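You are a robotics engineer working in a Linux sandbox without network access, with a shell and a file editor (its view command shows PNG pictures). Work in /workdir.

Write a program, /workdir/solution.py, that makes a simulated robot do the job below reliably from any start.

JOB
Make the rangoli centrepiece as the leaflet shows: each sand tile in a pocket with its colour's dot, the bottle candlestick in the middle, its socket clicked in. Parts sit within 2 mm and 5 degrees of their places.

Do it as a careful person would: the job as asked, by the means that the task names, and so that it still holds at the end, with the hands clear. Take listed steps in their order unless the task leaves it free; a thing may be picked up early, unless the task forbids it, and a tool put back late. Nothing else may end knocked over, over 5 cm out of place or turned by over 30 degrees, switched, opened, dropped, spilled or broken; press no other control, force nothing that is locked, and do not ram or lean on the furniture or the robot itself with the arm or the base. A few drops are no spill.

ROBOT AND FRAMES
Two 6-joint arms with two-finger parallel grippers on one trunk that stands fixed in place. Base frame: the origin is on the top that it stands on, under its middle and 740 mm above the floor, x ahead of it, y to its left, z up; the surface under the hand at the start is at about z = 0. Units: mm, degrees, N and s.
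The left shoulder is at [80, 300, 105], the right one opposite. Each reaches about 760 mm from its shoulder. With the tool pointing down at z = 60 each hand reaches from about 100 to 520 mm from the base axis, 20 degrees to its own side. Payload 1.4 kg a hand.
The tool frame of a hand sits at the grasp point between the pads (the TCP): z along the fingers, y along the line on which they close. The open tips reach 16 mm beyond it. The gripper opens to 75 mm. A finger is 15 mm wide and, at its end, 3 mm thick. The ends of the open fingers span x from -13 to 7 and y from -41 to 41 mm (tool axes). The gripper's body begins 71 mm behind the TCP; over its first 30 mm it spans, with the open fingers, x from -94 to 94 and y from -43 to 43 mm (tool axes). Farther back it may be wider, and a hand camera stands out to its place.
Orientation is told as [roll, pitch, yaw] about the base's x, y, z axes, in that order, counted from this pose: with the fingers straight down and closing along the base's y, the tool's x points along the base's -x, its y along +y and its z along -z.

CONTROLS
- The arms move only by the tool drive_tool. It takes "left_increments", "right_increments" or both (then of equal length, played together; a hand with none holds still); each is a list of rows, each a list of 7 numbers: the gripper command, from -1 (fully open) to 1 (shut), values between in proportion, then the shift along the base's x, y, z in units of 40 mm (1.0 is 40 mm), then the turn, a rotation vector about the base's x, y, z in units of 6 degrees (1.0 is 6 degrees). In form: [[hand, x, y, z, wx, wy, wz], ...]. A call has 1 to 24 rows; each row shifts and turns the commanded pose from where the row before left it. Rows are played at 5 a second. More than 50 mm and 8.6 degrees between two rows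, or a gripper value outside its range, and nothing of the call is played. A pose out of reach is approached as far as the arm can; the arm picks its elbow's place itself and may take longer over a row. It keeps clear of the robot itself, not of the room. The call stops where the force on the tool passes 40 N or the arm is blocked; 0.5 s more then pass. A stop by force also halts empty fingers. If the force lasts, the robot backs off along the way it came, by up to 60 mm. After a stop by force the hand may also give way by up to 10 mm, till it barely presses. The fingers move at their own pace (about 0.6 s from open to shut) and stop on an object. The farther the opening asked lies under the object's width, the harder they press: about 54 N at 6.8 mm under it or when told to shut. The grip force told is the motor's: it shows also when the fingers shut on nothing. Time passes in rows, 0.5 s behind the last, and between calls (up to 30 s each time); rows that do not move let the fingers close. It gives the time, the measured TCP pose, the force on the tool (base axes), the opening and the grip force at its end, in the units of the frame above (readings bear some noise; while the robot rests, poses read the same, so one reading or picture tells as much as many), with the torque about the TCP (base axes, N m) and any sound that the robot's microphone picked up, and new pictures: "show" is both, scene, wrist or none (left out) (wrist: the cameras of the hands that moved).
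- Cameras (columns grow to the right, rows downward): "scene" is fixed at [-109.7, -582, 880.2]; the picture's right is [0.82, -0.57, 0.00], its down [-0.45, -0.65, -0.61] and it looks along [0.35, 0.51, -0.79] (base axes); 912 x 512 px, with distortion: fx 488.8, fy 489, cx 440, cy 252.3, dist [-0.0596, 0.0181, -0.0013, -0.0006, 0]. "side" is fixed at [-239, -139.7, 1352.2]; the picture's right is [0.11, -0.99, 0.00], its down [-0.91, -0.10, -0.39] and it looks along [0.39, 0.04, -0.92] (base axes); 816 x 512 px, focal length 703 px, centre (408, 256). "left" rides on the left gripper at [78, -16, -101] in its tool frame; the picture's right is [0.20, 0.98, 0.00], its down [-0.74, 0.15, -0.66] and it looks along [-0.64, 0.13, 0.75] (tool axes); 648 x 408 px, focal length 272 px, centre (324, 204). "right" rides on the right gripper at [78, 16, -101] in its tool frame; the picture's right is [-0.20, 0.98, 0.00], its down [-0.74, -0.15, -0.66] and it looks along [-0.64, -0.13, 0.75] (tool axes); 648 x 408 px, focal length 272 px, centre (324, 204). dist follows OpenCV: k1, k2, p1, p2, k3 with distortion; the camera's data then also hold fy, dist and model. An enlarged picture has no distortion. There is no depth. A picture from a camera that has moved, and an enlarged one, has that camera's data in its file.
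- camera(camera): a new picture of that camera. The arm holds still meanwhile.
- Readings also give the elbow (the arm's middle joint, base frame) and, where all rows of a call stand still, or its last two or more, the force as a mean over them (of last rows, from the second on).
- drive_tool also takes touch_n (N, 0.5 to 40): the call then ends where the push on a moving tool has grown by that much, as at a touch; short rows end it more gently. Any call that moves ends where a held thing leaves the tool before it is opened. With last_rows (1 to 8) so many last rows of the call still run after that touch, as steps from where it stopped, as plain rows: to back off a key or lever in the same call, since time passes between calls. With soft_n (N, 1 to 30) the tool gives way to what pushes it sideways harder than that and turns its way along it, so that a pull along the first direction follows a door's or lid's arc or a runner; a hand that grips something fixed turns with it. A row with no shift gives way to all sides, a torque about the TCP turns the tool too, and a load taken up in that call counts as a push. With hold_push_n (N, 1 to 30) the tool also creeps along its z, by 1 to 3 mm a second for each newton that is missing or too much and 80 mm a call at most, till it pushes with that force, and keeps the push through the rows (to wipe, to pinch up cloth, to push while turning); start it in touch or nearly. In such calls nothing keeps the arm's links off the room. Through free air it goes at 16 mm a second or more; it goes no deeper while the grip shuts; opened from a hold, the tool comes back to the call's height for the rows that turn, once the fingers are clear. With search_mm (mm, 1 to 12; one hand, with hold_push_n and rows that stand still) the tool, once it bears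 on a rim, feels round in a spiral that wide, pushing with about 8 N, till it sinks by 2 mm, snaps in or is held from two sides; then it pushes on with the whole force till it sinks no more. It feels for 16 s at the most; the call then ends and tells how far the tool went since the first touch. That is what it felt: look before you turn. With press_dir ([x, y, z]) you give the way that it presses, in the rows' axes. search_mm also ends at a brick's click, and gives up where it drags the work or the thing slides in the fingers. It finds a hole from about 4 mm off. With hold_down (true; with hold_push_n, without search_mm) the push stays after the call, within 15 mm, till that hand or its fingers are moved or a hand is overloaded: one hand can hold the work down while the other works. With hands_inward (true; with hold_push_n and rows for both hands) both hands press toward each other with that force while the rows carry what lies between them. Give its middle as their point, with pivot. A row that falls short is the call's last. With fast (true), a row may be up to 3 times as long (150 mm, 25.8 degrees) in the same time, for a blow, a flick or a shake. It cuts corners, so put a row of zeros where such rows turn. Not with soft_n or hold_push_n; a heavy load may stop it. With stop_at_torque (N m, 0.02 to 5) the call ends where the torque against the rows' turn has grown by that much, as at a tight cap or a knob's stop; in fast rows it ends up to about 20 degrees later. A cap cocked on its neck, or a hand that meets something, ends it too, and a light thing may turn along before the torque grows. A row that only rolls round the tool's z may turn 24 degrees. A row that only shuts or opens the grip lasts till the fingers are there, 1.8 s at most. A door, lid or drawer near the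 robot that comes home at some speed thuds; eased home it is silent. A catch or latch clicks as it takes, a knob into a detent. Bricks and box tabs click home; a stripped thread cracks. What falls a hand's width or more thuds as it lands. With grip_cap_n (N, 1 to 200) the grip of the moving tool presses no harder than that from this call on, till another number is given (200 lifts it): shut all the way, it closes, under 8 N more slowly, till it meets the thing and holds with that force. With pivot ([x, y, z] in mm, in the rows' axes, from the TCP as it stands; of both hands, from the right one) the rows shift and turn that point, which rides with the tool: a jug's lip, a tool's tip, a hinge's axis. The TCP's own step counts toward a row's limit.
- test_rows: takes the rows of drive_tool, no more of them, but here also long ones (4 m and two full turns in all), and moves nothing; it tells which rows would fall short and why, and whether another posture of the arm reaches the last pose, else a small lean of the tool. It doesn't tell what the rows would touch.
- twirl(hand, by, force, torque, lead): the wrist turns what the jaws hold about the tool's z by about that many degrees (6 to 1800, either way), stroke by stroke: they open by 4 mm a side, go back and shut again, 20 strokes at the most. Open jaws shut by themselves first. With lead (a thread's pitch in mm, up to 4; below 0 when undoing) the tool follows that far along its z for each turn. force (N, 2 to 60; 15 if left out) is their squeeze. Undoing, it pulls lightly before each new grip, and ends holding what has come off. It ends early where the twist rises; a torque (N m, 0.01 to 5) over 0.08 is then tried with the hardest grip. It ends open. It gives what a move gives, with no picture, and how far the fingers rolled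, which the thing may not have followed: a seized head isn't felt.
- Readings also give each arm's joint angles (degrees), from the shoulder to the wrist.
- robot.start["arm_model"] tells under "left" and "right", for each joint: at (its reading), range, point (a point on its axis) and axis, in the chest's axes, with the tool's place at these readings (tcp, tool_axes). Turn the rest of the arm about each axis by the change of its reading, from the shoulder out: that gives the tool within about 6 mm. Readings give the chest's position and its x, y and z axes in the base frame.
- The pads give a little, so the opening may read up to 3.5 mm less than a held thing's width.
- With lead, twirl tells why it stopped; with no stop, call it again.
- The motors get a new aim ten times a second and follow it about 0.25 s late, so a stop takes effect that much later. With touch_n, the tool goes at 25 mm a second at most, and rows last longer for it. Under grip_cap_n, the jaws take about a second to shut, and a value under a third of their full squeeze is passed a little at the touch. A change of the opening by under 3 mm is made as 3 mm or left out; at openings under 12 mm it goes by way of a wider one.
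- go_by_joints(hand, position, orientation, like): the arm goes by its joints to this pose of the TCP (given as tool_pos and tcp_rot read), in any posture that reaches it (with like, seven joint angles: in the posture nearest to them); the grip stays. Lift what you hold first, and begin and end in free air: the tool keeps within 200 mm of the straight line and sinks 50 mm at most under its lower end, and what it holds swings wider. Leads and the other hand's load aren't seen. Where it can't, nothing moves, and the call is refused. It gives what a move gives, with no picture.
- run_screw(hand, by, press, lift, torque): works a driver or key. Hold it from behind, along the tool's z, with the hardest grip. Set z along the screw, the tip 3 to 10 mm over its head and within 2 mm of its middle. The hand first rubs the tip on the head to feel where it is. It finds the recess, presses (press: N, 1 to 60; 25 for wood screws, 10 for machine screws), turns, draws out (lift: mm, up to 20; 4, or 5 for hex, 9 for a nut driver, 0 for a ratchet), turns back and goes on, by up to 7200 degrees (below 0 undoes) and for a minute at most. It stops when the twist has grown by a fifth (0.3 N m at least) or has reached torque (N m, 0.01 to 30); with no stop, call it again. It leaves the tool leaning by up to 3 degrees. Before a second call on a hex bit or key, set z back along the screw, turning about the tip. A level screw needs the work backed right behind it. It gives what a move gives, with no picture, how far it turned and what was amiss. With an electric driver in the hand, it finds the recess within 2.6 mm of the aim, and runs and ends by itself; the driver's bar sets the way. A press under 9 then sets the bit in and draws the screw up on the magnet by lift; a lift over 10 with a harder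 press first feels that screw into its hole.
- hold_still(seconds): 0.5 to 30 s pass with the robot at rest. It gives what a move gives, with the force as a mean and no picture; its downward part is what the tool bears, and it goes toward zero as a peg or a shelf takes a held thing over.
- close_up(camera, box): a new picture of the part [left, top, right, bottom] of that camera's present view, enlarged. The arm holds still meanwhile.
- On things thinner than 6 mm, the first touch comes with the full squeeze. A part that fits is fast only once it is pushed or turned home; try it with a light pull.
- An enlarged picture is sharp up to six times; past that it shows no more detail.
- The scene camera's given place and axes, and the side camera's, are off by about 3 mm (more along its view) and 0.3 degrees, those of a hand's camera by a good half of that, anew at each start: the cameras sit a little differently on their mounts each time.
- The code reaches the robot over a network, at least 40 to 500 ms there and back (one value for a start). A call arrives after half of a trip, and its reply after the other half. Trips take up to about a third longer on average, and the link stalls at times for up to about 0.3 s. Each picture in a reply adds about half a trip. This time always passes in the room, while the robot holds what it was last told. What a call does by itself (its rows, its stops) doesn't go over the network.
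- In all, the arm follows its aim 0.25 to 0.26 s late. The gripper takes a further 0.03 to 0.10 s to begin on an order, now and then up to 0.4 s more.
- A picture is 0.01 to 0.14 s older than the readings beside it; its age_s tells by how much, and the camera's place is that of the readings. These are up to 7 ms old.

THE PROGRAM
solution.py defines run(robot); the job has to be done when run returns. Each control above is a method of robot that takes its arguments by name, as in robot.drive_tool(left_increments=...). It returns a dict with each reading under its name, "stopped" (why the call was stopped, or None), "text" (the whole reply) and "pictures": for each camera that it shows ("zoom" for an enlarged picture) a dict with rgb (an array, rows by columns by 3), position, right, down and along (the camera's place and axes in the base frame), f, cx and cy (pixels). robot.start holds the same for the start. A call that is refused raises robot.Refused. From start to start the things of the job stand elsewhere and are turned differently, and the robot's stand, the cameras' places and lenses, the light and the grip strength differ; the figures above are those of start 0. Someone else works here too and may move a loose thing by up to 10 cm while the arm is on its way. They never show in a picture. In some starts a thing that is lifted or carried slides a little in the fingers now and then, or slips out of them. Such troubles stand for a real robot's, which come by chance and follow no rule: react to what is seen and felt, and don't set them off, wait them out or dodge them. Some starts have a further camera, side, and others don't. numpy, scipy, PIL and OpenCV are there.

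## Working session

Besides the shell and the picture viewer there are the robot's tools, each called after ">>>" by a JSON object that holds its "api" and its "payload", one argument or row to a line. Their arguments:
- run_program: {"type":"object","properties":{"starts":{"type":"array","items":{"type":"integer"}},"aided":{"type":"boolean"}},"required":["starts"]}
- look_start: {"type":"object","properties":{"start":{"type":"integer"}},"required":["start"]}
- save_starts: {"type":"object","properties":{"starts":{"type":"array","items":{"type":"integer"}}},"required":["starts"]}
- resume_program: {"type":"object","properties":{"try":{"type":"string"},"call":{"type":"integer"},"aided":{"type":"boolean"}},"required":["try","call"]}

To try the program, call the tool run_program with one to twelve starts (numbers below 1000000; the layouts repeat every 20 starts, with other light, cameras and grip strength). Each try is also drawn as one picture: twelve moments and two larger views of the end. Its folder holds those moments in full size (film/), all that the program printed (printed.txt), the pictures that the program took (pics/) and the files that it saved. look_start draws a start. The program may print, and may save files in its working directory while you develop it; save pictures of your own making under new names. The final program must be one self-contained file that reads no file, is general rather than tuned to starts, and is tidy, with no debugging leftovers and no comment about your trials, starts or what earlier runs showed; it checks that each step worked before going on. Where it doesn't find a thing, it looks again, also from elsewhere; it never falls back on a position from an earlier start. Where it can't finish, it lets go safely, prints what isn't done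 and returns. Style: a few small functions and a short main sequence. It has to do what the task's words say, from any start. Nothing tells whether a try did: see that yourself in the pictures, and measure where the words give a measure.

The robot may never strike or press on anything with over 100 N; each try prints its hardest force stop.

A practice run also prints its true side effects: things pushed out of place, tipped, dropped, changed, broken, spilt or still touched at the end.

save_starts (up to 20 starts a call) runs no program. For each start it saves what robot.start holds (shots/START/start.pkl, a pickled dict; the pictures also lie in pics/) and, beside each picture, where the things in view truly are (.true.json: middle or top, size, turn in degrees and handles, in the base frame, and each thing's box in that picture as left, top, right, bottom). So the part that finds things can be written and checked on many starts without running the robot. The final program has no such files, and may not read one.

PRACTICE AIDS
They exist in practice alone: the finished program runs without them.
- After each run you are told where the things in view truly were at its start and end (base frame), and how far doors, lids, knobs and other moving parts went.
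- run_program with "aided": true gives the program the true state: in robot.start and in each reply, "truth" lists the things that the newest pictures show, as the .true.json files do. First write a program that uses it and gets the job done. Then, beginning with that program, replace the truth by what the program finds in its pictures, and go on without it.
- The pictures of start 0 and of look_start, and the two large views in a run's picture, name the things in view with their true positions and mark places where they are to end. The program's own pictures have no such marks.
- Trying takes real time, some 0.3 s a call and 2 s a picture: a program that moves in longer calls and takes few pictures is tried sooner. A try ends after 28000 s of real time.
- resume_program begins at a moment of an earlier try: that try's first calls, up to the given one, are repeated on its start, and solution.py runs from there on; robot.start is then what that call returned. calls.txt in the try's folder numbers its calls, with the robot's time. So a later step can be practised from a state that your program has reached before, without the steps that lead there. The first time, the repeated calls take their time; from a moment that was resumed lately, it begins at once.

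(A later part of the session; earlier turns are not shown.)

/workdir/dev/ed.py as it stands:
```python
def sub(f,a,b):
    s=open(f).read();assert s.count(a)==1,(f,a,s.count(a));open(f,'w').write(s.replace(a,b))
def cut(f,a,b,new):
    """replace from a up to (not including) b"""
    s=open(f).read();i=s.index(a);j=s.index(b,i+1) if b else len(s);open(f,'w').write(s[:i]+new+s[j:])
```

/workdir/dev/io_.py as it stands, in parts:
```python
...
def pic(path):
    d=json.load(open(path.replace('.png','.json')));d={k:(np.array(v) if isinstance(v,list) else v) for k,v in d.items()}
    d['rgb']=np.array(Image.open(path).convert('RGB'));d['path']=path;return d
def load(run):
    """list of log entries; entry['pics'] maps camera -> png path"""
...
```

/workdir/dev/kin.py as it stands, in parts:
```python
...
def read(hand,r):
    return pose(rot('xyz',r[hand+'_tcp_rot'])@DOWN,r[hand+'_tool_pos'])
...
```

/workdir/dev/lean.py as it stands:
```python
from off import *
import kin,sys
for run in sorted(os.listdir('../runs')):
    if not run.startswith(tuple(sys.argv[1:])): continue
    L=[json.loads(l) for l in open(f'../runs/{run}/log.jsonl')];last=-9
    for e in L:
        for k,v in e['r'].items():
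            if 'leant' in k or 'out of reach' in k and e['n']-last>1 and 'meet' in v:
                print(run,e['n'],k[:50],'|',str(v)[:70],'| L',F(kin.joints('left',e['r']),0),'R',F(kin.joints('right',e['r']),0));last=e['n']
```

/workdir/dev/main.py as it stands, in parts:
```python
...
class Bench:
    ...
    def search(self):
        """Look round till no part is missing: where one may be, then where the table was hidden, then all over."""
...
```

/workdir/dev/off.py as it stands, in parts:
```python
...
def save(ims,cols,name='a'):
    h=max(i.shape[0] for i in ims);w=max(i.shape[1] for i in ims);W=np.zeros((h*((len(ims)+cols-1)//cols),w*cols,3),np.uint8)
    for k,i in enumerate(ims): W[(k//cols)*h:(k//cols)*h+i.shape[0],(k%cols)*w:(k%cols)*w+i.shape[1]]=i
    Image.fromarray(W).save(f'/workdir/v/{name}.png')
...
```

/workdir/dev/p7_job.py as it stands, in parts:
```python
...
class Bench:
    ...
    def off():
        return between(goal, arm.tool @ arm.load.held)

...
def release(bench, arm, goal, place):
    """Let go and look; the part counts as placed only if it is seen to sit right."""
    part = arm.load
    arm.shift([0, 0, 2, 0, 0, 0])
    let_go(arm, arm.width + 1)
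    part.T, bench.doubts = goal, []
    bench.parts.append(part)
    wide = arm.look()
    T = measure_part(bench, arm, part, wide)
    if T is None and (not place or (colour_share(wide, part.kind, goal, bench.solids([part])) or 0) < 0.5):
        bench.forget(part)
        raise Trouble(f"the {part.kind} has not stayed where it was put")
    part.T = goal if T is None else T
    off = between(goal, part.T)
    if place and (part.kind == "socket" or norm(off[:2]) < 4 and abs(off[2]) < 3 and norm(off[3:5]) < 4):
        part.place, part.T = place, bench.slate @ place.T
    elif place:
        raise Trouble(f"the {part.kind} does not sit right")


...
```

```bash
cd /workdir/runs; python - <<'E'
import re,glob,ast,numpy as np,collections
D=collections.defaultdict(list)
for f in sorted(glob.glob('017_*/notes.txt')):
    for m in open(f).read().split('MOVE')[1:]:
        h=m.split('\n')[0]
        if 'home' not in h or ' down' not in m: continue
        kind=' '.join(h.split()[:2]) if h.split()[1] in('petal','diamond') else h.split()[0]
        tail=m[m.rindex(' down'):];a=re.search(r'\[(\d+)\]  at (\[.*\]) (.*)',tail)
        if a:
            v=np.array(ast.literal_eval(a[2]));D[kind].append(np.r_[np.hypot(*v[:2]),v[2],np.hypot(*v[3:5]),abs(v[5]),float(a[3])])
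            if abs(v[2])>2.2 or np.hypot(*v[:2])>3 or float(a[3])<.6: print(f[4:11],a[1],kind,v.round(1),a[3],tail.split('\n')[0][:50])
for k,v in D.items(): v=np.array(v);print(k,len(v),'mean',v.mean(0).round(1),'sd',v.std(0).round(1))
E
```

```text
start10 276 white diamond [-0.8  2.6  3.  -0.1  0.  -1.5] 0.89  down [-0.14, 0.82, -0.65, -0.1, 0.09, 0.08] [-1.1
start10 381 white diamond [ 0.2  3.8  0.6 -0.3  0.   0.9] 0.9  down [-2.18, 0.43, 0.28, -0.95, 1.45, -0.2] [-5.7
start10 419 white diamond [-1.3  1.2  3.1  0.3 -0.1  1. ] 0.86  down [-0.01, 0.34, -0.94, 0.13, 0.15, 0.2] [1.8, 
start15 392 white diamond [-1.   2.2  3.4  0.  -0.  -1.2] 0.89  down [-0.92, 0.56, -0.58, -0.17, 0.07, -0.14] [3.
start15 445 white diamond [-0.5  1.4  2.4 -0.1  0.1 -0.9] 0.93  down [-0.67, 0.23, -1.3, 0.02, 0.1, -0.08] [3.1, 
yellow petal 25 mean [1.2 0.8 0.1 0.3 1. ] sd [0.6 0.5 0.1 0.3 0. ]
red petal 24 mean [1.2 0.5 0.1 0.2 1. ] sd [0.7 0.4 0.1 0.2 0. ]
blue diamond 23 mean [1.  0.2 0.1 0.2 0.9] sd [0.6 0.5 0.  0.2 0. ]
white diamond 27 mean [1.4 1.1 0.1 0.5 0.9] sd [0.8 0.9 0.1 0.4 0. ]
bottle 6 mean [ 0.9 -0.3  0.2  0.5  0.8] sd [0.4 0.2 0.1 0.2 0. ]
ring 6 mean [ 0.5 -0.3  0.3  0.2  0.8] sd [0.3 0.4 0.2 0.2 0.1]
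socket 6 mean [1.  0.  0.2 0.1 0.8] sd [0.3 0.6 0.  0.  0. ]
dish 6 mean [1.1 0.6 0.1 0.1 0.8] sd [0.2 0.3 0.1 0.  0. ]
candle 6 mean [ 1.4 -0.5  0.2  0.3  0.8] sd [0.2 0.3 0.1 0.1 0.1]
```

```bash
cd /workdir/dev; python - <<'E'
from ed import *
sub('p7_job.py','norm(off[:2]) < 4 and abs(off[2]) < 3 and','norm(off[:2]) < 5 and abs(off[2]) < 4.5 and')
E
python -c "import off"
```

```text
(no output)
```

>>> {"api": "run_program", "payload": {
  "starts": [24,25,32,34,36,37,38,39]
}}

```text
start 24: the program ran to its end; ended at 1088 s after 633 calls; force stops 0; side effects: none; picture: runs/018_start24/film.png
truly, at the start (base frame, mm): rangoli slate middle [269.0, -104.0, 10.0], turned -86.0 degrees; red petal tile middle [257.0, 214.0, 15.0], turned -4.0 degrees; yellow petal tile middle [353.0, 162.0, 15.0], turned 176.0 degrees; red petal tile middle [441.0, 226.0, 15.0], turned 13.0 degrees; yellow petal tile middle [265.0, 98.0, 15.0], turned 180.0 degrees; red petal tile middle [345.0, 278.0, 15.0], turned 13.0 degrees; yellow petal tile middle [448.0, 110.0, 15.0], turned -4.0 degrees; blue diamond tile middle [357.0, 104.0, 15.0], turned 7.0 degrees; white diamond tile middle [253.0, 272.0, 15.0], turned 10.0 degrees; blue diamond tile middle [515.0, 279.0, 9.0], turned 58.0 degrees; white diamond tile middle [261.0, 156.0, 15.0], turned 7.0 degrees; blue diamond tile middle [349.0, 220.0, 15.0], turned 10.0 degrees; white diamond tile middle [437.0, 284.0, 15.0], turned 0.0 degrees; striped stubby bottle middle [498.0, -389.0, 75.0], turned 41.0 degrees; orange neck ring middle [371.0, -342.0, 12.0], turned 1.0 degrees; drip dish middle [335.0, -439.0, 12.0], turned 38.0 degrees
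truly, at the end (base frame, mm): rangoli slate middle [269.0, -104.0, 10.0], turned -86.0 degrees; red petal tile middle [230.0, -45.0, 23.0], turned 124.0 degrees; yellow petal tile middle [200.0, -108.0, 23.0], turned -176.0 degrees; red petal tile middle [339.0, -99.0, 23.0], turned 4.0 degrees; yellow petal tile middle [300.0, -40.0, 23.0], turned 63.0 degrees; red petal tile middle [238.0, -167.0, 23.0], turned -116.0 degrees; yellow petal tile middle [308.0, -162.0, 23.0], turned -56.0 degrees; blue diamond tile middle [348.0, -50.0, 23.0], turned 34.0 degrees; white diamond tile middle [263.0, -9.0, 23.0], turned -86.0 degrees; blue diamond tile middle [275.0, -198.0, 23.0], turned 94.0 degrees; white diamond tile middle [354.0, -146.0, 23.0], turned -26.0 degrees; blue diamond tile middle [184.0, -62.0, 23.0], turned -26.0 degrees; white diamond tile middle [190.0, -156.0, 23.0], turned 34.0 degrees; striped stubby bottle middle [269.0, -104.0, 89.0], turned 105.0 degrees; orange neck ring middle [269.0, -104.0, 128.0], turned 50.0 degrees; drip dish middle [270.0, -104.0, 174.0], turned 118.0 degrees

start 25: the program ran to its end; ended at 930 s after 575 calls; force stops 0; side effects: none; picture: runs/018_start25/film.png
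truly, at the start (base frame, mm): rangoli slate middle [342.0, -46.0, 10.0], turned -90.0 degrees; red petal tile middle [257.0, 269.0, 15.0], turned -8.0 degrees; yellow petal tile middle [265.0, 332.0, 15.0], turned 83.0 degrees; red petal tile middle [458.0, 308.0, 15.0], turned -54.0 degrees; yellow petal tile middle [257.0, 153.0, 15.0], turned 176.0 degrees; red petal tile middle [363.0, 325.0, 15.0], turned 99.0 degrees; yellow petal tile middle [441.0, 153.0, 15.0], turned -8.0 degrees; blue diamond tile middle [349.0, 153.0, 15.0], turned 3.0 degrees; white diamond tile middle [191.0, 231.0, 9.0], turned -122.0 degrees; blue diamond tile middle [441.0, 211.0, 15.0], turned 6.0 degrees; white diamond tile middle [175.0, 166.0, 9.0], turned -76.0 degrees; blue diamond tile middle [349.0, 269.0, 15.0], turned 6.0 degrees; white diamond tile middle [519.0, 199.0, 9.0], turned 91.0 degrees; striped stubby bottle middle [345.0, -267.0, 81.0], turned -71.0 degrees; orange neck ring middle [228.0, -316.0, 12.0], turned 61.0 degrees; drip dish middle [277.0, -422.0, 12.0], turned 138.0 degrees
truly, at the end (base frame, mm): rangoli slate middle [342.0, -46.0, 10.0], turned -90.0 degrees; red petal tile middle [307.0, -106.0, 23.0], turned -120.0 degrees; yellow petal tile middle [271.0, -45.0, 23.0], turned -180.0 degrees; red petal tile middle [412.0, -46.0, 23.0], turned 0.0 degrees; yellow petal tile middle [377.0, 15.0, 23.0], turned 60.0 degrees; red petal tile middle [307.0, 15.0, 23.0], turned 120.0 degrees; yellow petal tile middle [377.0, -106.0, 23.0], turned -60.0 degrees; blue diamond tile middle [260.0, 2.0, 23.0], turned -30.0 degrees; white diamond tile middle [424.0, -93.0, 23.0], turned 150.0 degrees; blue diamond tile middle [342.0, -141.0, 23.0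], turned -90.0 degrees; white diamond tile middle [342.0, 50.0, 23.0], turned -90.0 degrees; blue diamond tile middle [424.0, 2.0, 23.0], turned 30.0 degrees; white diamond tile middle [260.0, -93.0, 23.0], turned 30.0 degrees; striped stubby bottle middle [342.0, -46.0, 89.0], turned -26.0 degrees; orange neck ring middle [342.0, -46.0, 128.0], turned 151.0 degrees; drip dish middle [343.0, -46.0, 174.0], turned -72.0 degrees

start 32: the program ran to its end; ended at 966 s after 556 calls; force stops 0; side effects: none; picture: runs/018_start32/film.png
truly, at the start (base frame, mm): rangoli slate middle [275.0, -105.0, 10.0], turned -90.0 degrees; red petal tile middle [298.0, 202.0, 15.0], turned -136.0 degrees; yellow petal tile middle [149.0, 3.0, 9.0], turned -108.0 degrees; red petal tile middle [372.0, 223.0, 15.0], turned -99.0 degrees; yellow petal tile middle [237.0, 94.0, 15.0], turned 136.0 degrees; red petal tile middle [303.0, 283.0, 15.0], turned 8.0 degrees; yellow petal tile middle [392.0, 108.0, 15.0], turned -9.0 degrees; blue diamond tile middle [305.0, 99.0, 15.0], turned 30.0 degrees; white diamond tile middle [443.0, 19.0, 9.0], turned 27.0 degrees; blue diamond tile middle [430.0, 174.0, 15.0], turned -52.0 degrees; white diamond tile middle [428.0, 231.0, 15.0], turned -143.0 degrees; blue diamond tile middle [223.0, 163.0, 15.0], turned 131.0 degrees; white diamond tile middle [438.0, 285.0, 15.0], turned -92.0 degrees; striped stubby bottle middle [304.0, -336.0, 81.0], turned -84.0 degrees; orange neck ring middle [435.0, -312.0, 6.0], turned 157.0 degrees; drip dish middle [222.0, -459.0, 12.0], turned 99.0 degrees
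truly, at the end (base frame, mm): rangoli slate middle [275.0, -105.0, 10.0], turned -90.0 degrees; red petal tile middle [240.0, -44.0, 23.0], turned 120.0 degrees; yellow petal tile middle [205.0, -105.0, 23.0], turned 180.0 degrees; red petal tile middle [346.0, -105.0, 23.0], turned 0.0 degrees; yellow petal tile middle [310.0, -44.0, 23.0], turned 60.0 degrees; red petal tile middle [240.0, -166.0, 23.0], turned -120.0 degrees; yellow petal tile middle [310.0, -166.0, 23.0], turned -60.0 degrees; blue diamond tile middle [357.0, -57.0, 23.0], turned 30.0 degrees; white diamond tile middle [275.0, -10.0, 23.0], turned 90.0 degrees; blue diamond tile middle [275.0, -200.0, 23.0], turned -90.0 degrees; white diamond tile middle [358.0, -153.0, 23.0], turned 150.0 degrees; blue diamond tile middle [193.0, -58.0, 23.0], turned 150.0 degrees; white diamond tile middle [193.0, -153.0, 23.0], turned -150.0 degrees; striped stubby bottle middle [275.0, -104.0, 89.0], turned -39.0 degrees; orange neck ring middle [275.0, -104.0, 128.0], turned -159.0 degrees; drip dish middle [275.0, -104.0, 174.0], turned -157.0 degrees

start 34: the program ran to its end; ended at 1367 s after 697 calls; force stops 0; side effects: none; picture: runs/018_start34/film.png
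truly, at the start (base frame, mm): rangoli slate middle [298.0, -108.0, 10.0], turned 9.0 degrees; red petal tile middle [257.0, 219.0, 15.0], turned -8.0 degrees; yellow petal tile middle [349.0, 161.0, 15.0], turned 172.0 degrees; red petal tile middle [409.0, 279.0, 15.0], turned 9.0 degrees; yellow petal tile middle [228.0, 101.0, 15.0], turned -115.0 degrees; red petal tile middle [322.0, 277.0, 15.0], turned -156.0 degrees; yellow petal tile middle [444.0, 86.0, 15.0], turned 152.0 degrees; blue diamond tile middle [349.0, 103.0, 15.0], turned 3.0 degrees; white diamond tile middle [192.0, 228.0, 9.0], turned -82.0 degrees; blue diamond tile middle [413.0, 188.0, 15.0], turned -133.0 degrees; white diamond tile middle [257.0, 161.0, 15.0], turned 3.0 degrees; blue diamond tile middle [326.0, 226.0, 15.0], turned -179.0 degrees; white diamond tile middle [518.0, 201.0, 9.0], turned 68.0 degrees; striped stubby bottle middle [355.0, -351.0, 81.0], turned -88.0 degrees; orange neck ring middle [307.0, -482.0, 12.0], turned -23.0 degrees; drip dish middle [211.0, -447.0, 12.0], turned -134.0 degrees
truly, at the end (base frame, mm): rangoli slate middle [298.0, -108.0, 10.0], turned 9.0 degrees; red petal tile middle [363.0, -132.0, 23.0], turned -20.0 degrees; yellow petal tile middle [233.0, -82.0, 23.0], turned 159.0 degrees; red petal tile middle [244.0, -151.0, 23.0], turned -141.0 degrees; yellow petal tile middle [310.0, -177.0, 23.0], turned -81.0 degrees; red petal tile middle [287.0, -38.0, 23.0], turned 99.0 degrees; yellow petal tile middle [353.0, -63.0, 23.0], turned 39.0 degrees; blue diamond tile middle [392.0, -93.0, 23.0], turned 9.0 degrees; white diamond tile middle [205.0, -123.0, 23.0], turned -171.0 degrees; blue diamond tile middle [265.0,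 -196.0, 23.0], turned -111.0 degrees; white diamond tile middle [332.0, -19.0, 23.0], turned 69.0 degrees; blue diamond tile middle [239.0, -34.0, 23.0], turned 129.0 degrees; white diamond tile middle [358.0, -181.0, 23.0], turned -51.0 degrees; striped stubby bottle middle [299.0, -108.0, 89.0], turned -35.0 degrees; orange neck ring middle [299.0, -108.0, 128.0], turned 118.0 degrees; drip dish middle [299.0, -108.0, 174.0], turned -96.0 degrees

start 36: the program ran to its end; ended at 973 s after 550 calls; force stops 0; side effects: none; picture: runs/018_start36/film.png
truly, at the start (base frame, mm): rangoli slate middle [325.0, -105.0, 10.0], turned -90.0 degrees; red petal tile middle [257.0, 219.0, 15.0], turned -8.0 degrees; yellow petal tile middle [349.0, 161.0, 15.0], turned 172.0 degrees; red petal tile middle [472.0, 236.0, 15.0], turned -163.0 degrees; yellow petal tile middle [282.0, 103.0, 15.0], turned -176.0 degrees; red petal tile middle [396.0, 285.0, 15.0], turned -153.0 degrees; yellow petal tile middle [441.0, 103.0, 15.0], turned -8.0 degrees; blue diamond tile middle [361.0, 45.0, 9.0], turned 2.0 degrees; white diamond tile middle [257.0, 277.0, 15.0], turned 6.0 degrees; blue diamond tile middle [445.0, 171.0, 15.0], turned -169.0 degrees; white diamond tile middle [381.0, 107.0, 15.0], turned -106.0 degrees; blue diamond tile middle [349.0, 219.0, 15.0], turned 6.0 degrees; white diamond tile middle [484.0, -1.0, 9.0], turned 103.0 degrees; striped stubby bottle middle [350.0, -348.0, 81.0], turned -78.0 degrees; orange neck ring middle [231.0, -367.0, 12.0], turned -78.0 degrees; drip dish middle [239.0, -484.0, 12.0], turned 172.0 degrees
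truly, at the end (base frame, mm): rangoli slate middle [325.0, -105.0, 10.0], turned -90.0 degrees; red petal tile middle [290.0, -166.0, 23.0], turned -120.0 degrees; yellow petal tile middle [256.0, -105.0, 23.0], turned 180.0 degrees; red petal tile middle [395.0, -105.0, 23.0], turned 0.0 degrees; yellow petal tile middle [360.0, -45.0, 23.0], turned 60.0 degrees; red petal tile middle [290.0, -45.0, 23.0], turned 120.0 degrees; yellow petal tile middle [360.0, -166.0, 23.0], turned -60.0 degrees; blue diamond tile middle [325.0, -200.0, 23.0], turned -90.0 degrees; white diamond tile middle [325.0, -11.0, 23.0], turned -90.0 degrees; blue diamond tile middle [408.0, -57.0, 23.0], turned -150.0 degrees; white diamond tile middle [243.0, -153.0, 23.0], turned 30.0 degrees; blue diamond tile middle [243.0, -57.0, 23.0], turned -30.0 degrees; white diamond tile middle [408.0, -153.0, 23.0], turned -30.0 degrees; striped stubby bottle middle [326.0, -105.0, 89.0], turned -33.0 degrees; orange neck ring middle [326.0, -105.0, 128.0], turned 12.0 degrees; drip dish middle [326.0, -105.0, 174.0], turned -159.0 degrees

start 37: the program ran to its end; ended at 888 s after 472 calls; force stops 0; side effects: none; picture: runs/018_start37/film.png
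truly, at the start (base frame, mm): rangoli slate middle [231.0, 91.0, 10.0], turned 87.0 degrees; red petal tile middle [222.0, 411.0, 15.0], turned -2.0 degrees; yellow petal tile middle [320.0, 363.0, 15.0], turned 178.0 degrees; red petal tile middle [405.0, 430.0, 15.0], turned 15.0 degrees; yellow petal tile middle [234.0, 296.0, 15.0], turned -178.0 degrees; red petal tile middle [308.0, 478.0, 15.0], turned 15.0 degrees; yellow petal tile middle [417.0, 314.0, 15.0], turned -2.0 degrees; blue diamond tile middle [325.0, 305.0, 15.0], turned 9.0 degrees; white diamond tile middle [207.0, 472.0, 15.0], turned -23.0 degrees; blue diamond tile middle [411.0, 372.0, 15.0], turned 12.0 degrees; white diamond tile middle [228.0, 354.0, 15.0], turned 9.0 degrees; blue diamond tile middle [314.0, 421.0, 15.0], turned 12.0 degrees; white diamond tile middle [489.0, 206.0, 9.0], turned -93.0 degrees; striped stubby bottle middle [311.0, -134.0, 81.0], turned -87.0 degrees; orange neck ring middle [470.0, -192.0, 6.0], turned 77.0 degrees; drip dish middle [197.0, -255.0, 12.0], turned -87.0 degrees
truly, at the end (base frame, mm): rangoli slate middle [231.0, 91.0, 10.0], turned 87.0 degrees; red petal tile middle [263.0, 29.0, 23.0], turned -63.0 degrees; yellow petal tile middle [193.0, 33.0, 23.0], turned -123.0 degrees; red petal tile middle [162.0, 95.0, 23.0], turned 177.0 degrees; yellow petal tile middle [199.0, 154.0, 23.0], turned 117.0 degrees; red petal tile middle [270.0, 150.0, 23.0], turned 57.0 degrees; yellow petal tile middle [301.0, 88.0, 23.0], turned -3.0 degrees; blue diamond tile middle [146.0, 48.0, 23.0], turned -153.0 degrees; white diamond tile middle [226.0, -3.0, 23.0], turned -93.0 degrees; blue diamond tile middle [236.0, 187.0, 23.0], turned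 -93.0 degrees; white diamond tile middle [152.0, 144.0, 23.0], turned -33.0 degrees; blue diamond tile middle [311.0, 40.0, 23.0], turned -34.0 degrees; white diamond tile middle [316.0, 135.0, 23.0], turned 27.0 degrees; striped stubby bottle middle [232.0, 91.0, 89.0], turned -45.0 degrees; orange neck ring middle [232.0, 91.0, 128.0], turned 134.0 degrees; drip dish middle [232.0, 91.0, 174.0], turned -47.0 degrees

start 38: the program ran to its end; ended at 905 s after 507 calls; force stops 0; side effects: none; picture: runs/018_start38/film.png
truly, at the start (base frame, mm): rangoli slate middle [236.0, -20.0, 10.0], turned 0.0 degrees; red petal tile middle [257.0, 319.0, 15.0], turned -8.0 degrees; yellow petal tile middle [349.0, 261.0, 15.0], turned 172.0 degrees; red petal tile middle [441.0, 319.0, 15.0], turned 9.0 degrees; yellow petal tile middle [258.0, 183.0, 15.0], turned 159.0 degrees; red petal tile middle [349.0, 377.0, 15.0], turned 9.0 degrees; yellow petal tile middle [441.0, 203.0, 15.0], turned -8.0 degrees; blue diamond tile middle [358.0, 190.0, 15.0], turned -112.0 degrees; white diamond tile middle [257.0, 377.0, 15.0], turned 6.0 degrees; blue diamond tile middle [441.0, 261.0, 15.0], turned 6.0 degrees; white diamond tile middle [192.0, 156.0, 9.0], turned 107.0 degrees; blue diamond tile middle [349.0, 319.0, 15.0], turned 6.0 degrees; white diamond tile middle [422.0, 376.0, 15.0], turned 176.0 degrees; striped stubby bottle middle [365.0, -251.0, 81.0], turned -101.0 degrees; orange neck ring middle [495.0, -343.0, 6.0], turned 171.0 degrees; drip dish middle [224.0, -272.0, 12.0], turned 58.0 degrees
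truly, at the end (base frame, mm): rangoli slate middle [236.0, -20.0, 10.0], turned 0.0 degrees; red petal tile middle [176.0, -55.0, 23.0], turned -150.0 degrees; yellow petal tile middle [297.0, 15.0, 23.0], turned 30.0 degrees; red petal tile middle [236.0, 50.0, 23.0], turned 90.0 degrees; yellow petal tile middle [176.0, 16.0, 23.0], turned 150.0 degrees; red petal tile middle [297.0, -56.0, 23.0], turned -30.0 degrees; yellow petal tile middle [235.0, -90.0, 23.0], turned -90.0 degrees; blue diamond tile middle [188.0, -102.0, 23.0], turned -121.0 degrees; white diamond tile middle [285.0, 62.0, 23.0], turned -120.0 degrees; blue diamond tile middle [332.0, -21.0, 23.0], turned 0.0 degrees; white diamond tile middle [283.0, -103.0, 23.0], turned 120.0 degrees; blue diamond tile middle [190.0, 63.0, 23.0], turned -61.0 degrees; white diamond tile middle [141.0, -19.0, 23.0], turned 179.0 degrees; striped stubby bottle middle [236.0, -20.0, 89.0], turned -56.0 degrees; orange neck ring middle [236.0, -20.0, 128.0], turned -121.0 degrees; drip dish middle [236.0, -20.0, 174.0], turned 178.0 degrees

start 39: the program ran to its end; ended at 1182 s after 564 calls; force stops 0; side effects: none; picture: runs/018_start39/film.png
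truly, at the start (base frame, mm): rangoli slate middle [314.0, 1.0, 10.0], turned -93.0 degrees; red petal tile middle [275.0, 326.0, 15.0], turned -137.0 degrees; yellow petal tile middle [353.0, 269.0, 15.0], turned 172.0 degrees; red petal tile middle [374.0, 215.0, 15.0], turned -7.0 degrees; yellow petal tile middle [262.0, 211.0, 15.0], turned 176.0 degrees; red petal tile middle [360.0, 378.0, 15.0], turned -161.0 degrees; yellow petal tile middle [446.0, 211.0, 15.0], turned -8.0 degrees; blue diamond tile middle [493.0, 117.0, 9.0], turned 96.0 degrees; white diamond tile middle [190.0, 356.0, 9.0], turned -118.0 degrees; blue diamond tile middle [445.0, 269.0, 15.0], turned 6.0 degrees; white diamond tile middle [261.0, 269.0, 15.0], turned 3.0 degrees; blue diamond tile middle [193.0, 222.0, 9.0], turned 92.0 degrees; white diamond tile middle [437.0, 393.0, 15.0], turned 161.0 degrees; striped stubby bottle middle [370.0, -245.0, 81.0], turned -104.0 degrees; orange neck ring middle [487.0, -265.0, 6.0], turned -3.0 degrees; drip dish middle [215.0, -278.0, 12.0], turned 41.0 degrees
truly, at the end (base frame, mm): rangoli slate middle [314.0, 1.0, 10.0], turned -93.0 degrees; red petal tile middle [384.0, -3.0, 23.0], turned -3.0 degrees; yellow petal tile middle [244.0, 5.0, 23.0], turned 177.0 degrees; red petal tile middle [275.0, -57.0, 23.0], turned -123.0 degrees; yellow petal tile middle [352.0, 59.0, 23.0], turned 57.0 degrees; red petal tile middle [282.0, 63.0, 23.0], turned 117.0 degrees; yellow petal tile middle [345.0, -61.0, 23.0], turned -63.0 degrees; blue diamond tile middle [308.0, -94.0, 23.0], turned 87.0 degrees; white diamond tile middle [393.0, -51.0, 23.0], turned 147.0 degrees; blue diamond tile middle [235.0, 53.0, 23.0], turned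 -33.0 degrees; white diamond tile middle [228.0, -41.0, 23.0], turned -153.0 degrees; blue diamond tile middle [398.0, 44.0, 23.0], turned 27.0 degrees; white diamond tile middle [319.0, 96.0, 23.0], turned 87.0 degrees; striped stubby bottle middle [314.0, 1.0, 89.0], turned -64.0 degrees; orange neck ring middle [315.0, 1.0, 128.0], turned 51.0 degrees; drip dish middle [315.0, 1.0, 174.0], turned 126.0 degrees
```

```bash
cd /workdir/runs; for r in 018_*; do echo "== $r"; grep -E "TROUBLE|SLIPPED|SLATE MOVED|gone|rough|aside|search" $r/notes.txt | cut -c1-130 | head -20; done; cd ../dev; python lean.py 018; cat > held.py <<'E'
import re,glob,ast,numpy as np,sys
for f in sorted(glob.glob(f'/workdir/runs/{sys.argv[1]}_*/notes.txt')):
    kind=''
    for l in open(f):
        if 'MOVE' in l: kind=' '.join(l.split()[2:4])
        m=re.match(r'\[(\d+)\]\s+held (\[.*\]) (.*)',l)
        if m:
            v=np.array(ast.literal_eval(m[2]))
            if np.linalg.norm(v[:3])>2.5 or abs(v[3:]).max()>4 or float(m[3])<.6: print(f.split('/')[-2],m[1],kind,v.round(1),m[3])
E
python held.py 018; grep -l thud ../runs/01[78]*/log.jsonl; ls ../runs/018_start24/film | head -20
```

```text
== 018_start24
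[96] search ['blue diamond'] [76, -672, 0]
[99] search ['blue diamond'] [508, 278, 0]
[265] MOVE red petal left [250, 219, 6] -> aside [156, 142, 0] 8.5 3 [-21, 1, 125, 53, -1, -20] [-48, -8, 134, 52, -1, -54]
[442] MOVE blue diamond left [506, 288, 0] -> rough [424, -16, 0] 35.8 517 [-3, 43, 67, 58, -2, -9] [-41, 53, 48, 72, -10, -68]
[464] TROUBLE the blue diamond has not stayed where it was put
[464] search ['blue diamond'] [424, -16, 0]
== 018_start25
[92] search ['white diamond'] [518, 204, 0]
[99] gone red petal [362, 324, 6]
[99] TROUBLE something has been moved
[400] MOVE white diamond left [518, 197, 0] -> rough [300, 186, 6] 43.3 427 [-12, 50, 55, 65, -5, -21] [-26, 3, 122, 45, 0, 5]
[419] TROUBLE the white diamond has not stayed where it was put
[419] search ['white diamond'] [300, 186, 6]
== 018_start32
== 018_start34
[92] search ['white diamond'] [534, 200, 0]
[96] search ['white diamond'] [532, 86, 0]
[98] search ['white diamond'] [532, 284, 0]
[100] search ['white diamond'] [353, -181, 20]
[105] search ['white diamond'] [412, -372, 0]
[107] search ['white diamond'] [412, -456, 0]
[110] search ['white diamond'] [98, 348, 0]
[113] search ['white diamond'] [96, 252, 0]
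[115] search ['white diamond'] [420, -126, 0]
[119] search ['white diamond'] [478, -418, 0]
[123] search ['white diamond'] [208, 220, 0]
[126] search ['white diamond'] [384, -542, 0]
[172] search ['white diamond'] [162, -510, 0]
[313] MOVE yellow petal left [456, 73, 6] -> aside [436, 0, 0] 9.5 13 [-28, 43, 66, 65, -1, 0] [-38, 51, 53, 75, 8, 55]
[385] gone white diamond [255, -451, 6]
[385] TROUBLE something has been moved
[385] search ['white diamond'] [255, -451, 6]
[388] search ['white diamond'] [214, -468, 6]
[477] gone white diamond [246, -350, 6]
[477] TROUBLE something has been moved
== 018_start36
[171] TROUBLE the yellow petal does not sit right
[249] MOVE red petal left [464, 231, 6] -> aside [150, -56, 0] 13.4 14 [-11, 23, 97, 39, -9, -24] [-72, 16, 107, 40, 15, 45]
== 018_start37
== 018_start38
[210] MOVE red petal left [433, 323, 6] -> aside [296, 246, 6] 8.6 3 [3, 36, 78, 64, -1, -6] [-2, 1, 126, 52, -1, -71]
[404] gone ring [494, -338, 0]
[404] TROUBLE something has been moved
== 018_start39
[214] MOVE red petal left [284, 319, 6] -> aside [334, 240, 6] 10.1 12 [11, 2, 125, 56, -1, -31] [-18, 10, 116, 57, -1, 60]
[369] MOVE white diamond left [199, 351, 0] -> aside [306, 236, 6] 13.0 20 [25, -1, 133, 61, 0, -6] [-19, 18, 108, 65, -4, 22]
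018_start24 458 blue diamond [-4.6  0.2 -1.6 -0.2 -3.5  0. ] -0.03
018_start25 412 white diamond [-0.2 -0.   1.   0.2  3.4 -1.8] -0.03
018_start32 178 yellow petal [ 3.2 -0.3  0.7 -0.2  0.5 -0.5] 0.9
018_start32 405 white diamond [ 0.1  0.2  0.1 -0.2 -1.   0.4] 0.59
018_start32 415 white diamond [-0.2 -0.3  0.1  0.1 -0.6 -0.6] 0.54
018_start34 524 white diamond [ 6.3 -0.2  0.1 -0.2 -3.3  0.2] -0.12
00_0s.png
01_42s.png
02_71s.png
03_114s.png
04_185s.png
05_279s.png
06_345s.png
07_474s.png
08_655s.png
09_853s.png
10_948s.png
11_1088s.png
```

```bash
cd /workdir/runs; grep -E "parts" 018_start34/notes.txt | cut -c1-900; awk '{n=substr($1,2)+0} n>=375&&n<=392||n>=465&&n<=560' 018_start34/notes.txt | grep -vE " (down|over|slate|grasp) " | cut -c1-150; awk '{n=substr($1,2)+0} n>=150&&n<=175' 018_start36/notes.txt | cut -c1-150; cd ../dev; python - <<'E'
from off import *
L=load('018_start34');ims=[]
for n in (96,98,100,172,385,388):
    for k in range(n,n-4,-1):
        if L[k]['pics']: ims.append(pic(list(L[k]['pics'].values())[0])['rgb']);cv2.putText(ims[-1],str(k),(5,25),0,.8,(0,255,255),2);break
save(ims,3)
E
```

```text
[92] parts [('bottle', [354, -361, 6], 0, 0.89), ('dish', [206, -453, 6], 0, 0.98), ('ring', [302, -491, 6], 0, 0.99), ('yellow petal', [363, 151, 6], 169, 0.98), ('yellow petal', [240, 95, 6], -117, 0.99), ('yellow petal', [456, 73, 6], 148, 0.99), ('red petal', [339, 269, 6], -155, 0.99), ('red petal', [272, 212, 6], -11, 0.99), ('red petal', [424, 270, 6], 8, 0.98), ('white diamond', [207, 223, 0], 96, 0.88), ('white diamond', [271, 154, 6], 1, 0.71), ('blue diamond', [342, 217, 6], 0, 1.0), ('blue diamond', [361, 93, 6], 1, 0.97), ('blue diamond', [428, 175, 6], 46, 0.93), ('candle', [285, -359, 6], 0, 0.98), ('socket', [467, -401, 0], 0, 0.75)]
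[381]  at [-1.01, 0.69, 0.68, -0.05, -0.08, 0.43] 0.95
[381] MOVE white diamond right [255, -451, 6] -> home [361, -191, 14] 3.2 12 [-31, 7, 119, 54, 0, -28] [16, 21, 100, 59, -1, 37]
[385] gone white diamond [255, -451, 6]
[385] TROUBLE something has been moved
[385] search ['white diamond'] [255, -451, 6]
[388] search ['white diamond'] [214, -468, 6]
[390] MOVE white diamond left [271, 154, 6] -> home [339, -28, 14] 3.5 21 [-32, 11, 116, 58, -1, -5] [-42, 39, 72, 73, -1, -82]
[472]  at [-0.84, 0.88, 0.34, -0.17, -0.02, -0.19] 0.94
[472] MOVE white diamond right [246, -350, 6] -> home [209, -128, 14] 5.5 20 [9, -23, 147, 53, 9, -106] [70, -8, 134, 54, 8, -88]
[477] gone white diamond [246, -350, 6]
[477] TROUBLE something has been moved
[477] search ['white diamond'] [246, -350, 6]
[480] search ['white diamond'] [169, -323, 6]
[482] search ['white diamond'] [188, -214, 6]
[484] search ['white diamond'] [534, 200, 0]
[487] MOVE white diamond left [207, 223, 0] -> home [209, -128, 14] 12.8 31 [-24, -20, 144, 52, -6, -33] [-70, 43, 64, 67, 1, 9]
[490]  at [-0.54, 0.18, 0.58, -0.03, 0.02, -0.63] 0.88
[495]  width 38.4
[498]  held [0.27, -0.96, -0.63, -0.41, -0.19, -0.07] 0.77
[511]  at [0.75, 0.85, 0.24, -0.08, -0.0, -0.03] 0.94
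[511] MOVE white diamond left [532, 187, 0] -> rough [370, 106, 6] 45.1 481 [-12, 56, 45, 74, -3, -16] [-33, 24, 97, 59, 8, 60]
[515]  at [0.08, -0.31, -1.36, -0.4, -0.32, -1.0] 0.95
[521]  width 19.6
[524]  held [6.33, -0.23, 0.09, -0.18, -3.34, 0.2] -0.12
[530]  at [-1.91, 0.3, -0.07, -0.0, 0.01, -2.87] 0.23
[530] TROUBLE the white diamond has not stayed where it was put
[530] search ['white diamond'] [370, 106, 6]
[532] MOVE white diamond right [371, 101, 6] -> home [361, -191, 14] 5.3 23 [52, 48, 57, 57, -13, -31] [18, 11, 111, 54, -21, -79]
[538]  at [0.64, -2.01, 0.71, 0.15, -0.08, -1.42] 0.81
[545]  width 19.6
[548]  held [-1.13, 0.05, 0.23, 0.15, -0.07, 0.83] 0.83
[151]  grasp [-0.11, 0.34, 0.31, -0.07, 0.09, -0.11]
[152]  width 28.3
[155]  held [-0.26, -0.47, -0.99, -0.38, -0.1, -0.49] 0.95
[156]  slate [-0.02, 0.23, -0.12, -0.06, -0.07, 0.1]
[163]  over [-0.75, 0.25, 8.96, 0.01, 0.27, 0.17]
[164]  down [-1.9, -1.69, 3.97, -0.2, 0.02, 0.05] [-1.8, 2.7, 19.9] 
[165]  down [-1.61, -2.31, 2.91, -0.42, -0.01, -0.04] [-3.8, 1.1, 23.8] 
[166]  down [-1.64, -2.9, 0.57, -0.94, 0.25, -0.28] [-5.8, 1.6, 25.4]  None
[171]  at [-1.34, -2.56, 6.61, -0.24, 0.21, 0.02] 0.95
[171] TROUBLE the yellow petal does not sit right
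[171] MOVE yellow petal right [345, -173, 21] -> home [348, -49, 14] 3.0 3 [15, 13, 107, 56, -2, 74] [43, 37, 74, 65, -2, -17]
[175]  at [-0.8, 2.24, 0.0, 0.09, -0.04, -0.1] 0.87
```

View /workdir/v/a.png

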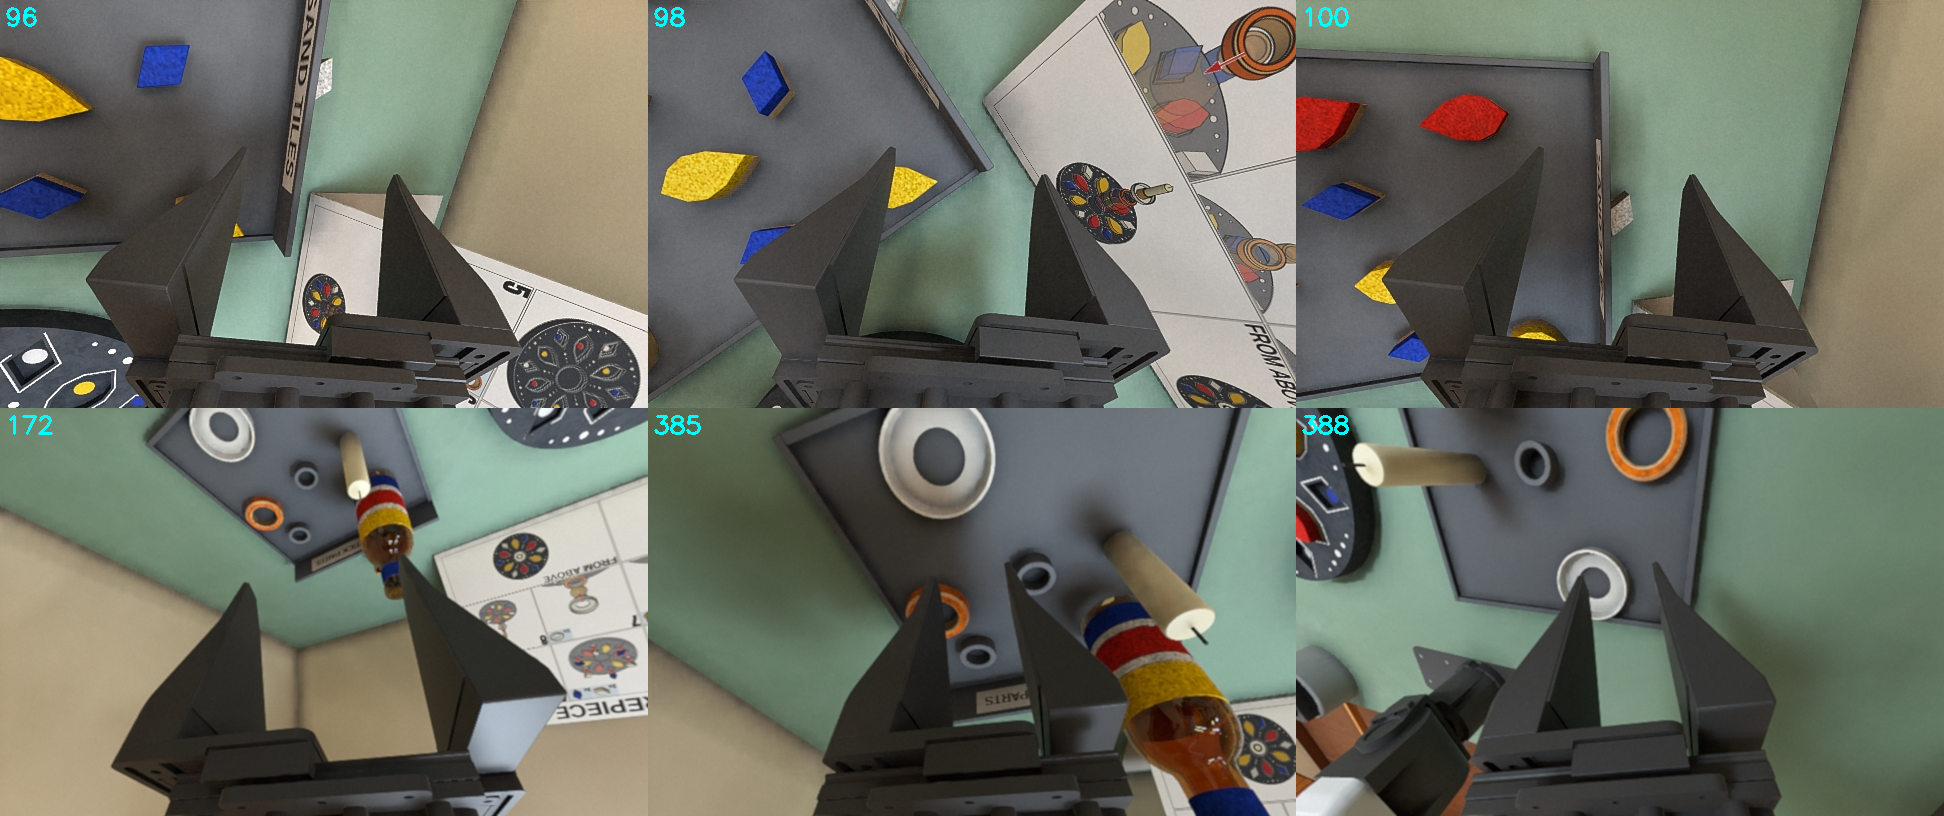

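```bash
cd /workdir/dev; cat > press.py <<'E'
import re,glob,ast,numpy as np,collections,sys
D=collections.defaultdict(list)
for f in sorted(sum([glob.glob(f'/workdir/runs/{r}_*/notes.txt') for r in sys.argv[1:]],[])):
    for m in open(f).read().split('MOVE')[1:]:
        h=m.split('\n')[0]
        if 'home' not in h: continue
        kind=h.split()[1] if h.split()[1] in('petal','diamond') else h.split()[0]
        for p in m.split(' over ')[1:]:
            over=ast.literal_eval(p.split('\n')[0]);ds=[(ast.literal_eval(a),ast.literal_eval(b)) for a,b in re.findall(r' down (\[.*?\]) (\[.*?\])',p)]
            at=re.search(r' at (\[.*\])',p)
            if len(ds)==1: D[kind].append(np.r_[np.hypot(*over[:2]),np.hypot(*ds[0][0][:2]),ds[0][0][2],ds[0][1][2]])
            elif kind!='socket': print(f.split('/')[-2],kind,'g',h.split(']')[2].split()[1],'over',np.round(over[:2],1),*[f"{np.round(d[0][:3],1)}{d[1][2]:.0f}N" for d in ds],at and round(ast.literal_eval(at[1])[2],1))
            else: D['socketN'].append([len(ds),ds[-1][0][2],ds[-1][1][2],0])
for k,v in D.items(): v=np.array(v);print(k,len(v),'mean',v.mean(0).round(1),'max',v.max(0).round(1))
E
python press.py 017 018
```

```text
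017_start10 diamond g 23 over [ 0.2 -0.5] [ 0.  -0.1  2.3]10N [-0.5  0.4 -2.1]7N -0.3
017_start10 diamond g 17 over [-0.1 -0.4] [ 3.4 -7.2  4.2]12N [ 3.4 -7.1  4.3]10N [ 4.4 -6.2  4.6]7N None
017_start10 diamond g 17 over [-0.4  0.2] [-2.4 -0.3  2.8]17N [-2.   0.   1.9]20N [-2.2  0.4  0.3]21N 0.6
017_start11 petal g 6 over [-0.  -0.1] [-0.5  0.8  2.3]13N [-1.3  1.1 -2.2]10N 0.4
017_start12 diamond g 26 over [-0.1  0.8] [-2.8 -2.5  4. ]11N [-2.8 -2.7  3.5]13N [-2.4 -2.9  3. ]12N None
017_start12 diamond g 26 over [-0.4  0.2] [-1.7 -3.2  3.8]12N [-1.6 -3.   3.4]13N [-1.4 -2.9  2.9]12N None
017_start12 diamond g 26 over [ 0.2 -0.4] [-1.5 -3.   3.9]12N [-1.4 -3.   3.2]11N [-1.5 -2.8  2.8]12N None
017_start14 petal g 6 over [-0.1 -0. ] [-0.   0.2  2.4]8N [-0.1  0.4 -1.6]4N 0.2
017_start15 petal g 44 over [0.2 0.1] [9.5 1.8 4.7]8N [8.1 2.1 4.7]6N [5.1 1.9 4.6]7N None
017_start15 petal g 44 over [-0.1 -0.3] [8.9 1.5 4.1]11N [8.6 2.3 4.5]7N [5.3 2.2 4.4]6N None
017_start15 petal g 44 over [ 0.2 -0. ] [9.6 1.8 4.3]10N [8.7 2.4 4.7]5N [6.1 1.9 4.7]7N None
017_start4 petal g 5 over [0.6 1. ] [0.8 0.3 3.4]9N [0.9 0.3 2.9]12N [ 0.6 -0.1  2.4]13N None
017_start4 petal g 5 over [ 0.6 -0.1] [1.6 0.  3.2]9N [ 1.5 -0.   3. ]14N [ 0.8 -0.2  2.1]15N None
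017_start5 petal g 6 over [ 0.3 -0. ] [1.9 1.2 3.6]11N [2.  0.7 3.4]12N [1.4 0.7 2.3]15N None
017_start5 petal g 6 over [-0.4  0.2] [1.4 1.5 3. ]12N [1.7 1.2 2.3]15N [1.3 1.1 1.6]18N 0.2
017_start5 diamond g 24 over [-0.1  0.5] [-0.4  0.1  2.8]11N [-0.7 -0.2  2.2]14N [-1.3 -0.1  1.3]16N 0.4
018_start24 petal g 12 over [ 0.2 -0.8] [ 0.4 -0.1  3.5]15N [ 0.4  2.3 -1.5]9N 0.9
018_start24 petal g 5 over [ 0.3 -0.4] [-0.6  1.7  3.3]13N [-1.   1.3  2.7]14N [-0.9  1.   2.2]14N None
018_start25 petal g 12 over [-0.4  0.5] [-1.1  1.   4.2]11N [-1.6 -0.7 -1.5]7N 1.7
018_start25 petal g 4 over [-0.6  0.5] [0.8 0.5 3.6]12N [0.5 0.8 3.2]12N [0.4 0.7 2.6]16N None
018_start25 petal g 5 over [0.1 0.4] [1.4 0.8 3.4]11N [1.4 0.4 2.9]11N [1.2 0.5 2.2]13N None
018_start25 petal g 16 over [ 0.3 -0.3] [ 3.8 -3.3  3.3]13N [ 3.8 -4.   3.1]13N [ 4.2 -4.5  3. ]12N None
018_start25 diamond g 22 over [-0.6  0.4] [0.  0.2 2.4]8N [-0.2 -0.2 -1.7]6N 1.0
018_start32 diamond g 23 over [0.2 0.3] [-0.8 -0.3  4. ]22N [-0.7 -0.1  2.2]24N [-0.5 -0.6 -0.6]25N 1.3
018_start32 diamond g 25 over [0.1 0.4] [ 1.9 -2.4  3.6]7N [ 2.  -3.   3.3]10N [ 2.5 -3.3  2.9]11N None
018_start32 diamond g 25 over [-0.5 -0.3] [ 2.  -3.4  3.7]4N [ 2.5 -3.3  3.4]7N [ 2.6 -3.4  2.9]8N None
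018_start32 diamond g 34 over [-0.3 -0. ] [ 2.4 -3.8  3.1]12N [ 1.6 -4.3  3. ]13N [ 2.2 -4.4  2.6]16N None
018_start32 diamond g 34 over [0.5 0.1] [0.4 0.9 2.5]15N [ 0.7  1.2 -2. ]10N 0.9
018_start34 petal g 13 over [0.1 0.2] [ 0.3 -0.2  3.9]11N [-1.1  0.3 -1.4]8N 0.5
018_start34 petal g 13 over [-0.2  0.2] [0.3 0.7 3.7]15N [0.2 0.4 2.9]17N [-0.   0.6  2.6]21N None
018_start34 petal g 6 over [ 0.4 -0.3] [1.3 1.8 3. ]11N [1.1 1.3 2.5]11N [1.6 1.1 1.7]16N 0.3
018_start36 petal g 12 over [-0.8  0.2] [-1.9 -1.7  4. ]20N [-1.6 -2.3  2.9]24N [-1.6 -2.9  0.6]25N 6.6
018_start36 petal g 6 over [ 0.6 -0. ] [0.9 0.2 3.4]9N [ 1.  -0.1  2.7]12N [ 0.5 -0.7  2.2]13N None
018_start37 dish g 7 over [ 0.3 -0.1] [ 3.2 -2.9  1. ]9N [ 2.9 -2.7  0.9]11N 0.5
018_start38 petal g 4 over [0.2 0. ] [ 0.1 -0.6  3.8]12N [ 0.1 -0.5  3.1]14N [ 0.2 -0.1  2.1]18N None
018_start39 diamond g 14 over [ 0.2 -0. ] [-0.   0.4  4.1]14N [0.2 0.4 3.2]16N [0.6 0.4 2.6]18N None
petal 90 mean [ 0.4  0.8 -1.   7.5] max [ 1.3  1.9 -0.  15.5]
diamond 92 mean [ 0.5  0.7 -1.   7.3] max [ 1.6  2.3  0.  15.9]
bottle 14 mean [ 0.4  0.9 -1.   8.4] max [ 1.   1.5 -0.4 11.9]
ring 14 mean [ 0.4  0.7 -1.2  9.2] max [ 0.7  1.2  0.  13.3]
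socket 2 mean [ 0.3  1.2 -0.1 13.8] max [ 0.4  1.6  0.5 15.1]
dish 13 mean [ 0.4  0.7 -0.3 10.5] max [ 0.6  1.2  0.4 16.1]
candle 14 mean [ 0.4  1.  -1.2  7.9] max [ 0.9  3.2 -0.4 11.5]
socketN 12 mean [ 3.1 -1.8 16.2  0. ] max [ 4.  -0.6 19.6  0. ]
```

```bash
cd /workdir/dev; cat > ends.py <<'E'
"""last hand-camera pictures of each run: candle after release (wide), and a final look"""
from off import *
import sys,re
ims=[]
for run in sorted(os.listdir('../runs')):
    if not run.startswith(tuple(sys.argv[1:])): continue
    L=load(run);P=[(e['n'],c,f) for e in L for c,f in e['pics'].items()]
    z=[p for p in P if p[1]=='zoom'];w=[p for p in P if p[1] in('left','right')]
    for n,c,f in (w[-1],z[-2]):
        im=cv2.resize(pic(f)['rgb'],(480,302),interpolation=cv2.INTER_AREA);cv2.putText(im,f'{run} {n}',(5,20),0,.6,(0,255,255),2);ims.append(im)
    print(run,'snaps',sum('snap' in e['r'].get('heard','') for e in L),'other sounds',[e['r']['heard'] for e in L if e['r'].get('heard') and 'snap' not in e['r']['heard']][:4])
save(ims,4)
E
python ends.py 018
```

```text
018_start24 snaps 1 other sounds []
018_start25 snaps 1 other sounds []
018_start32 snaps 1 other sounds []
018_start34 snaps 1 other sounds []
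018_start36 snaps 1 other sounds []
018_start37 snaps 1 other sounds []
018_start38 snaps 1 other sounds []
018_start39 snaps 1 other sounds []
```

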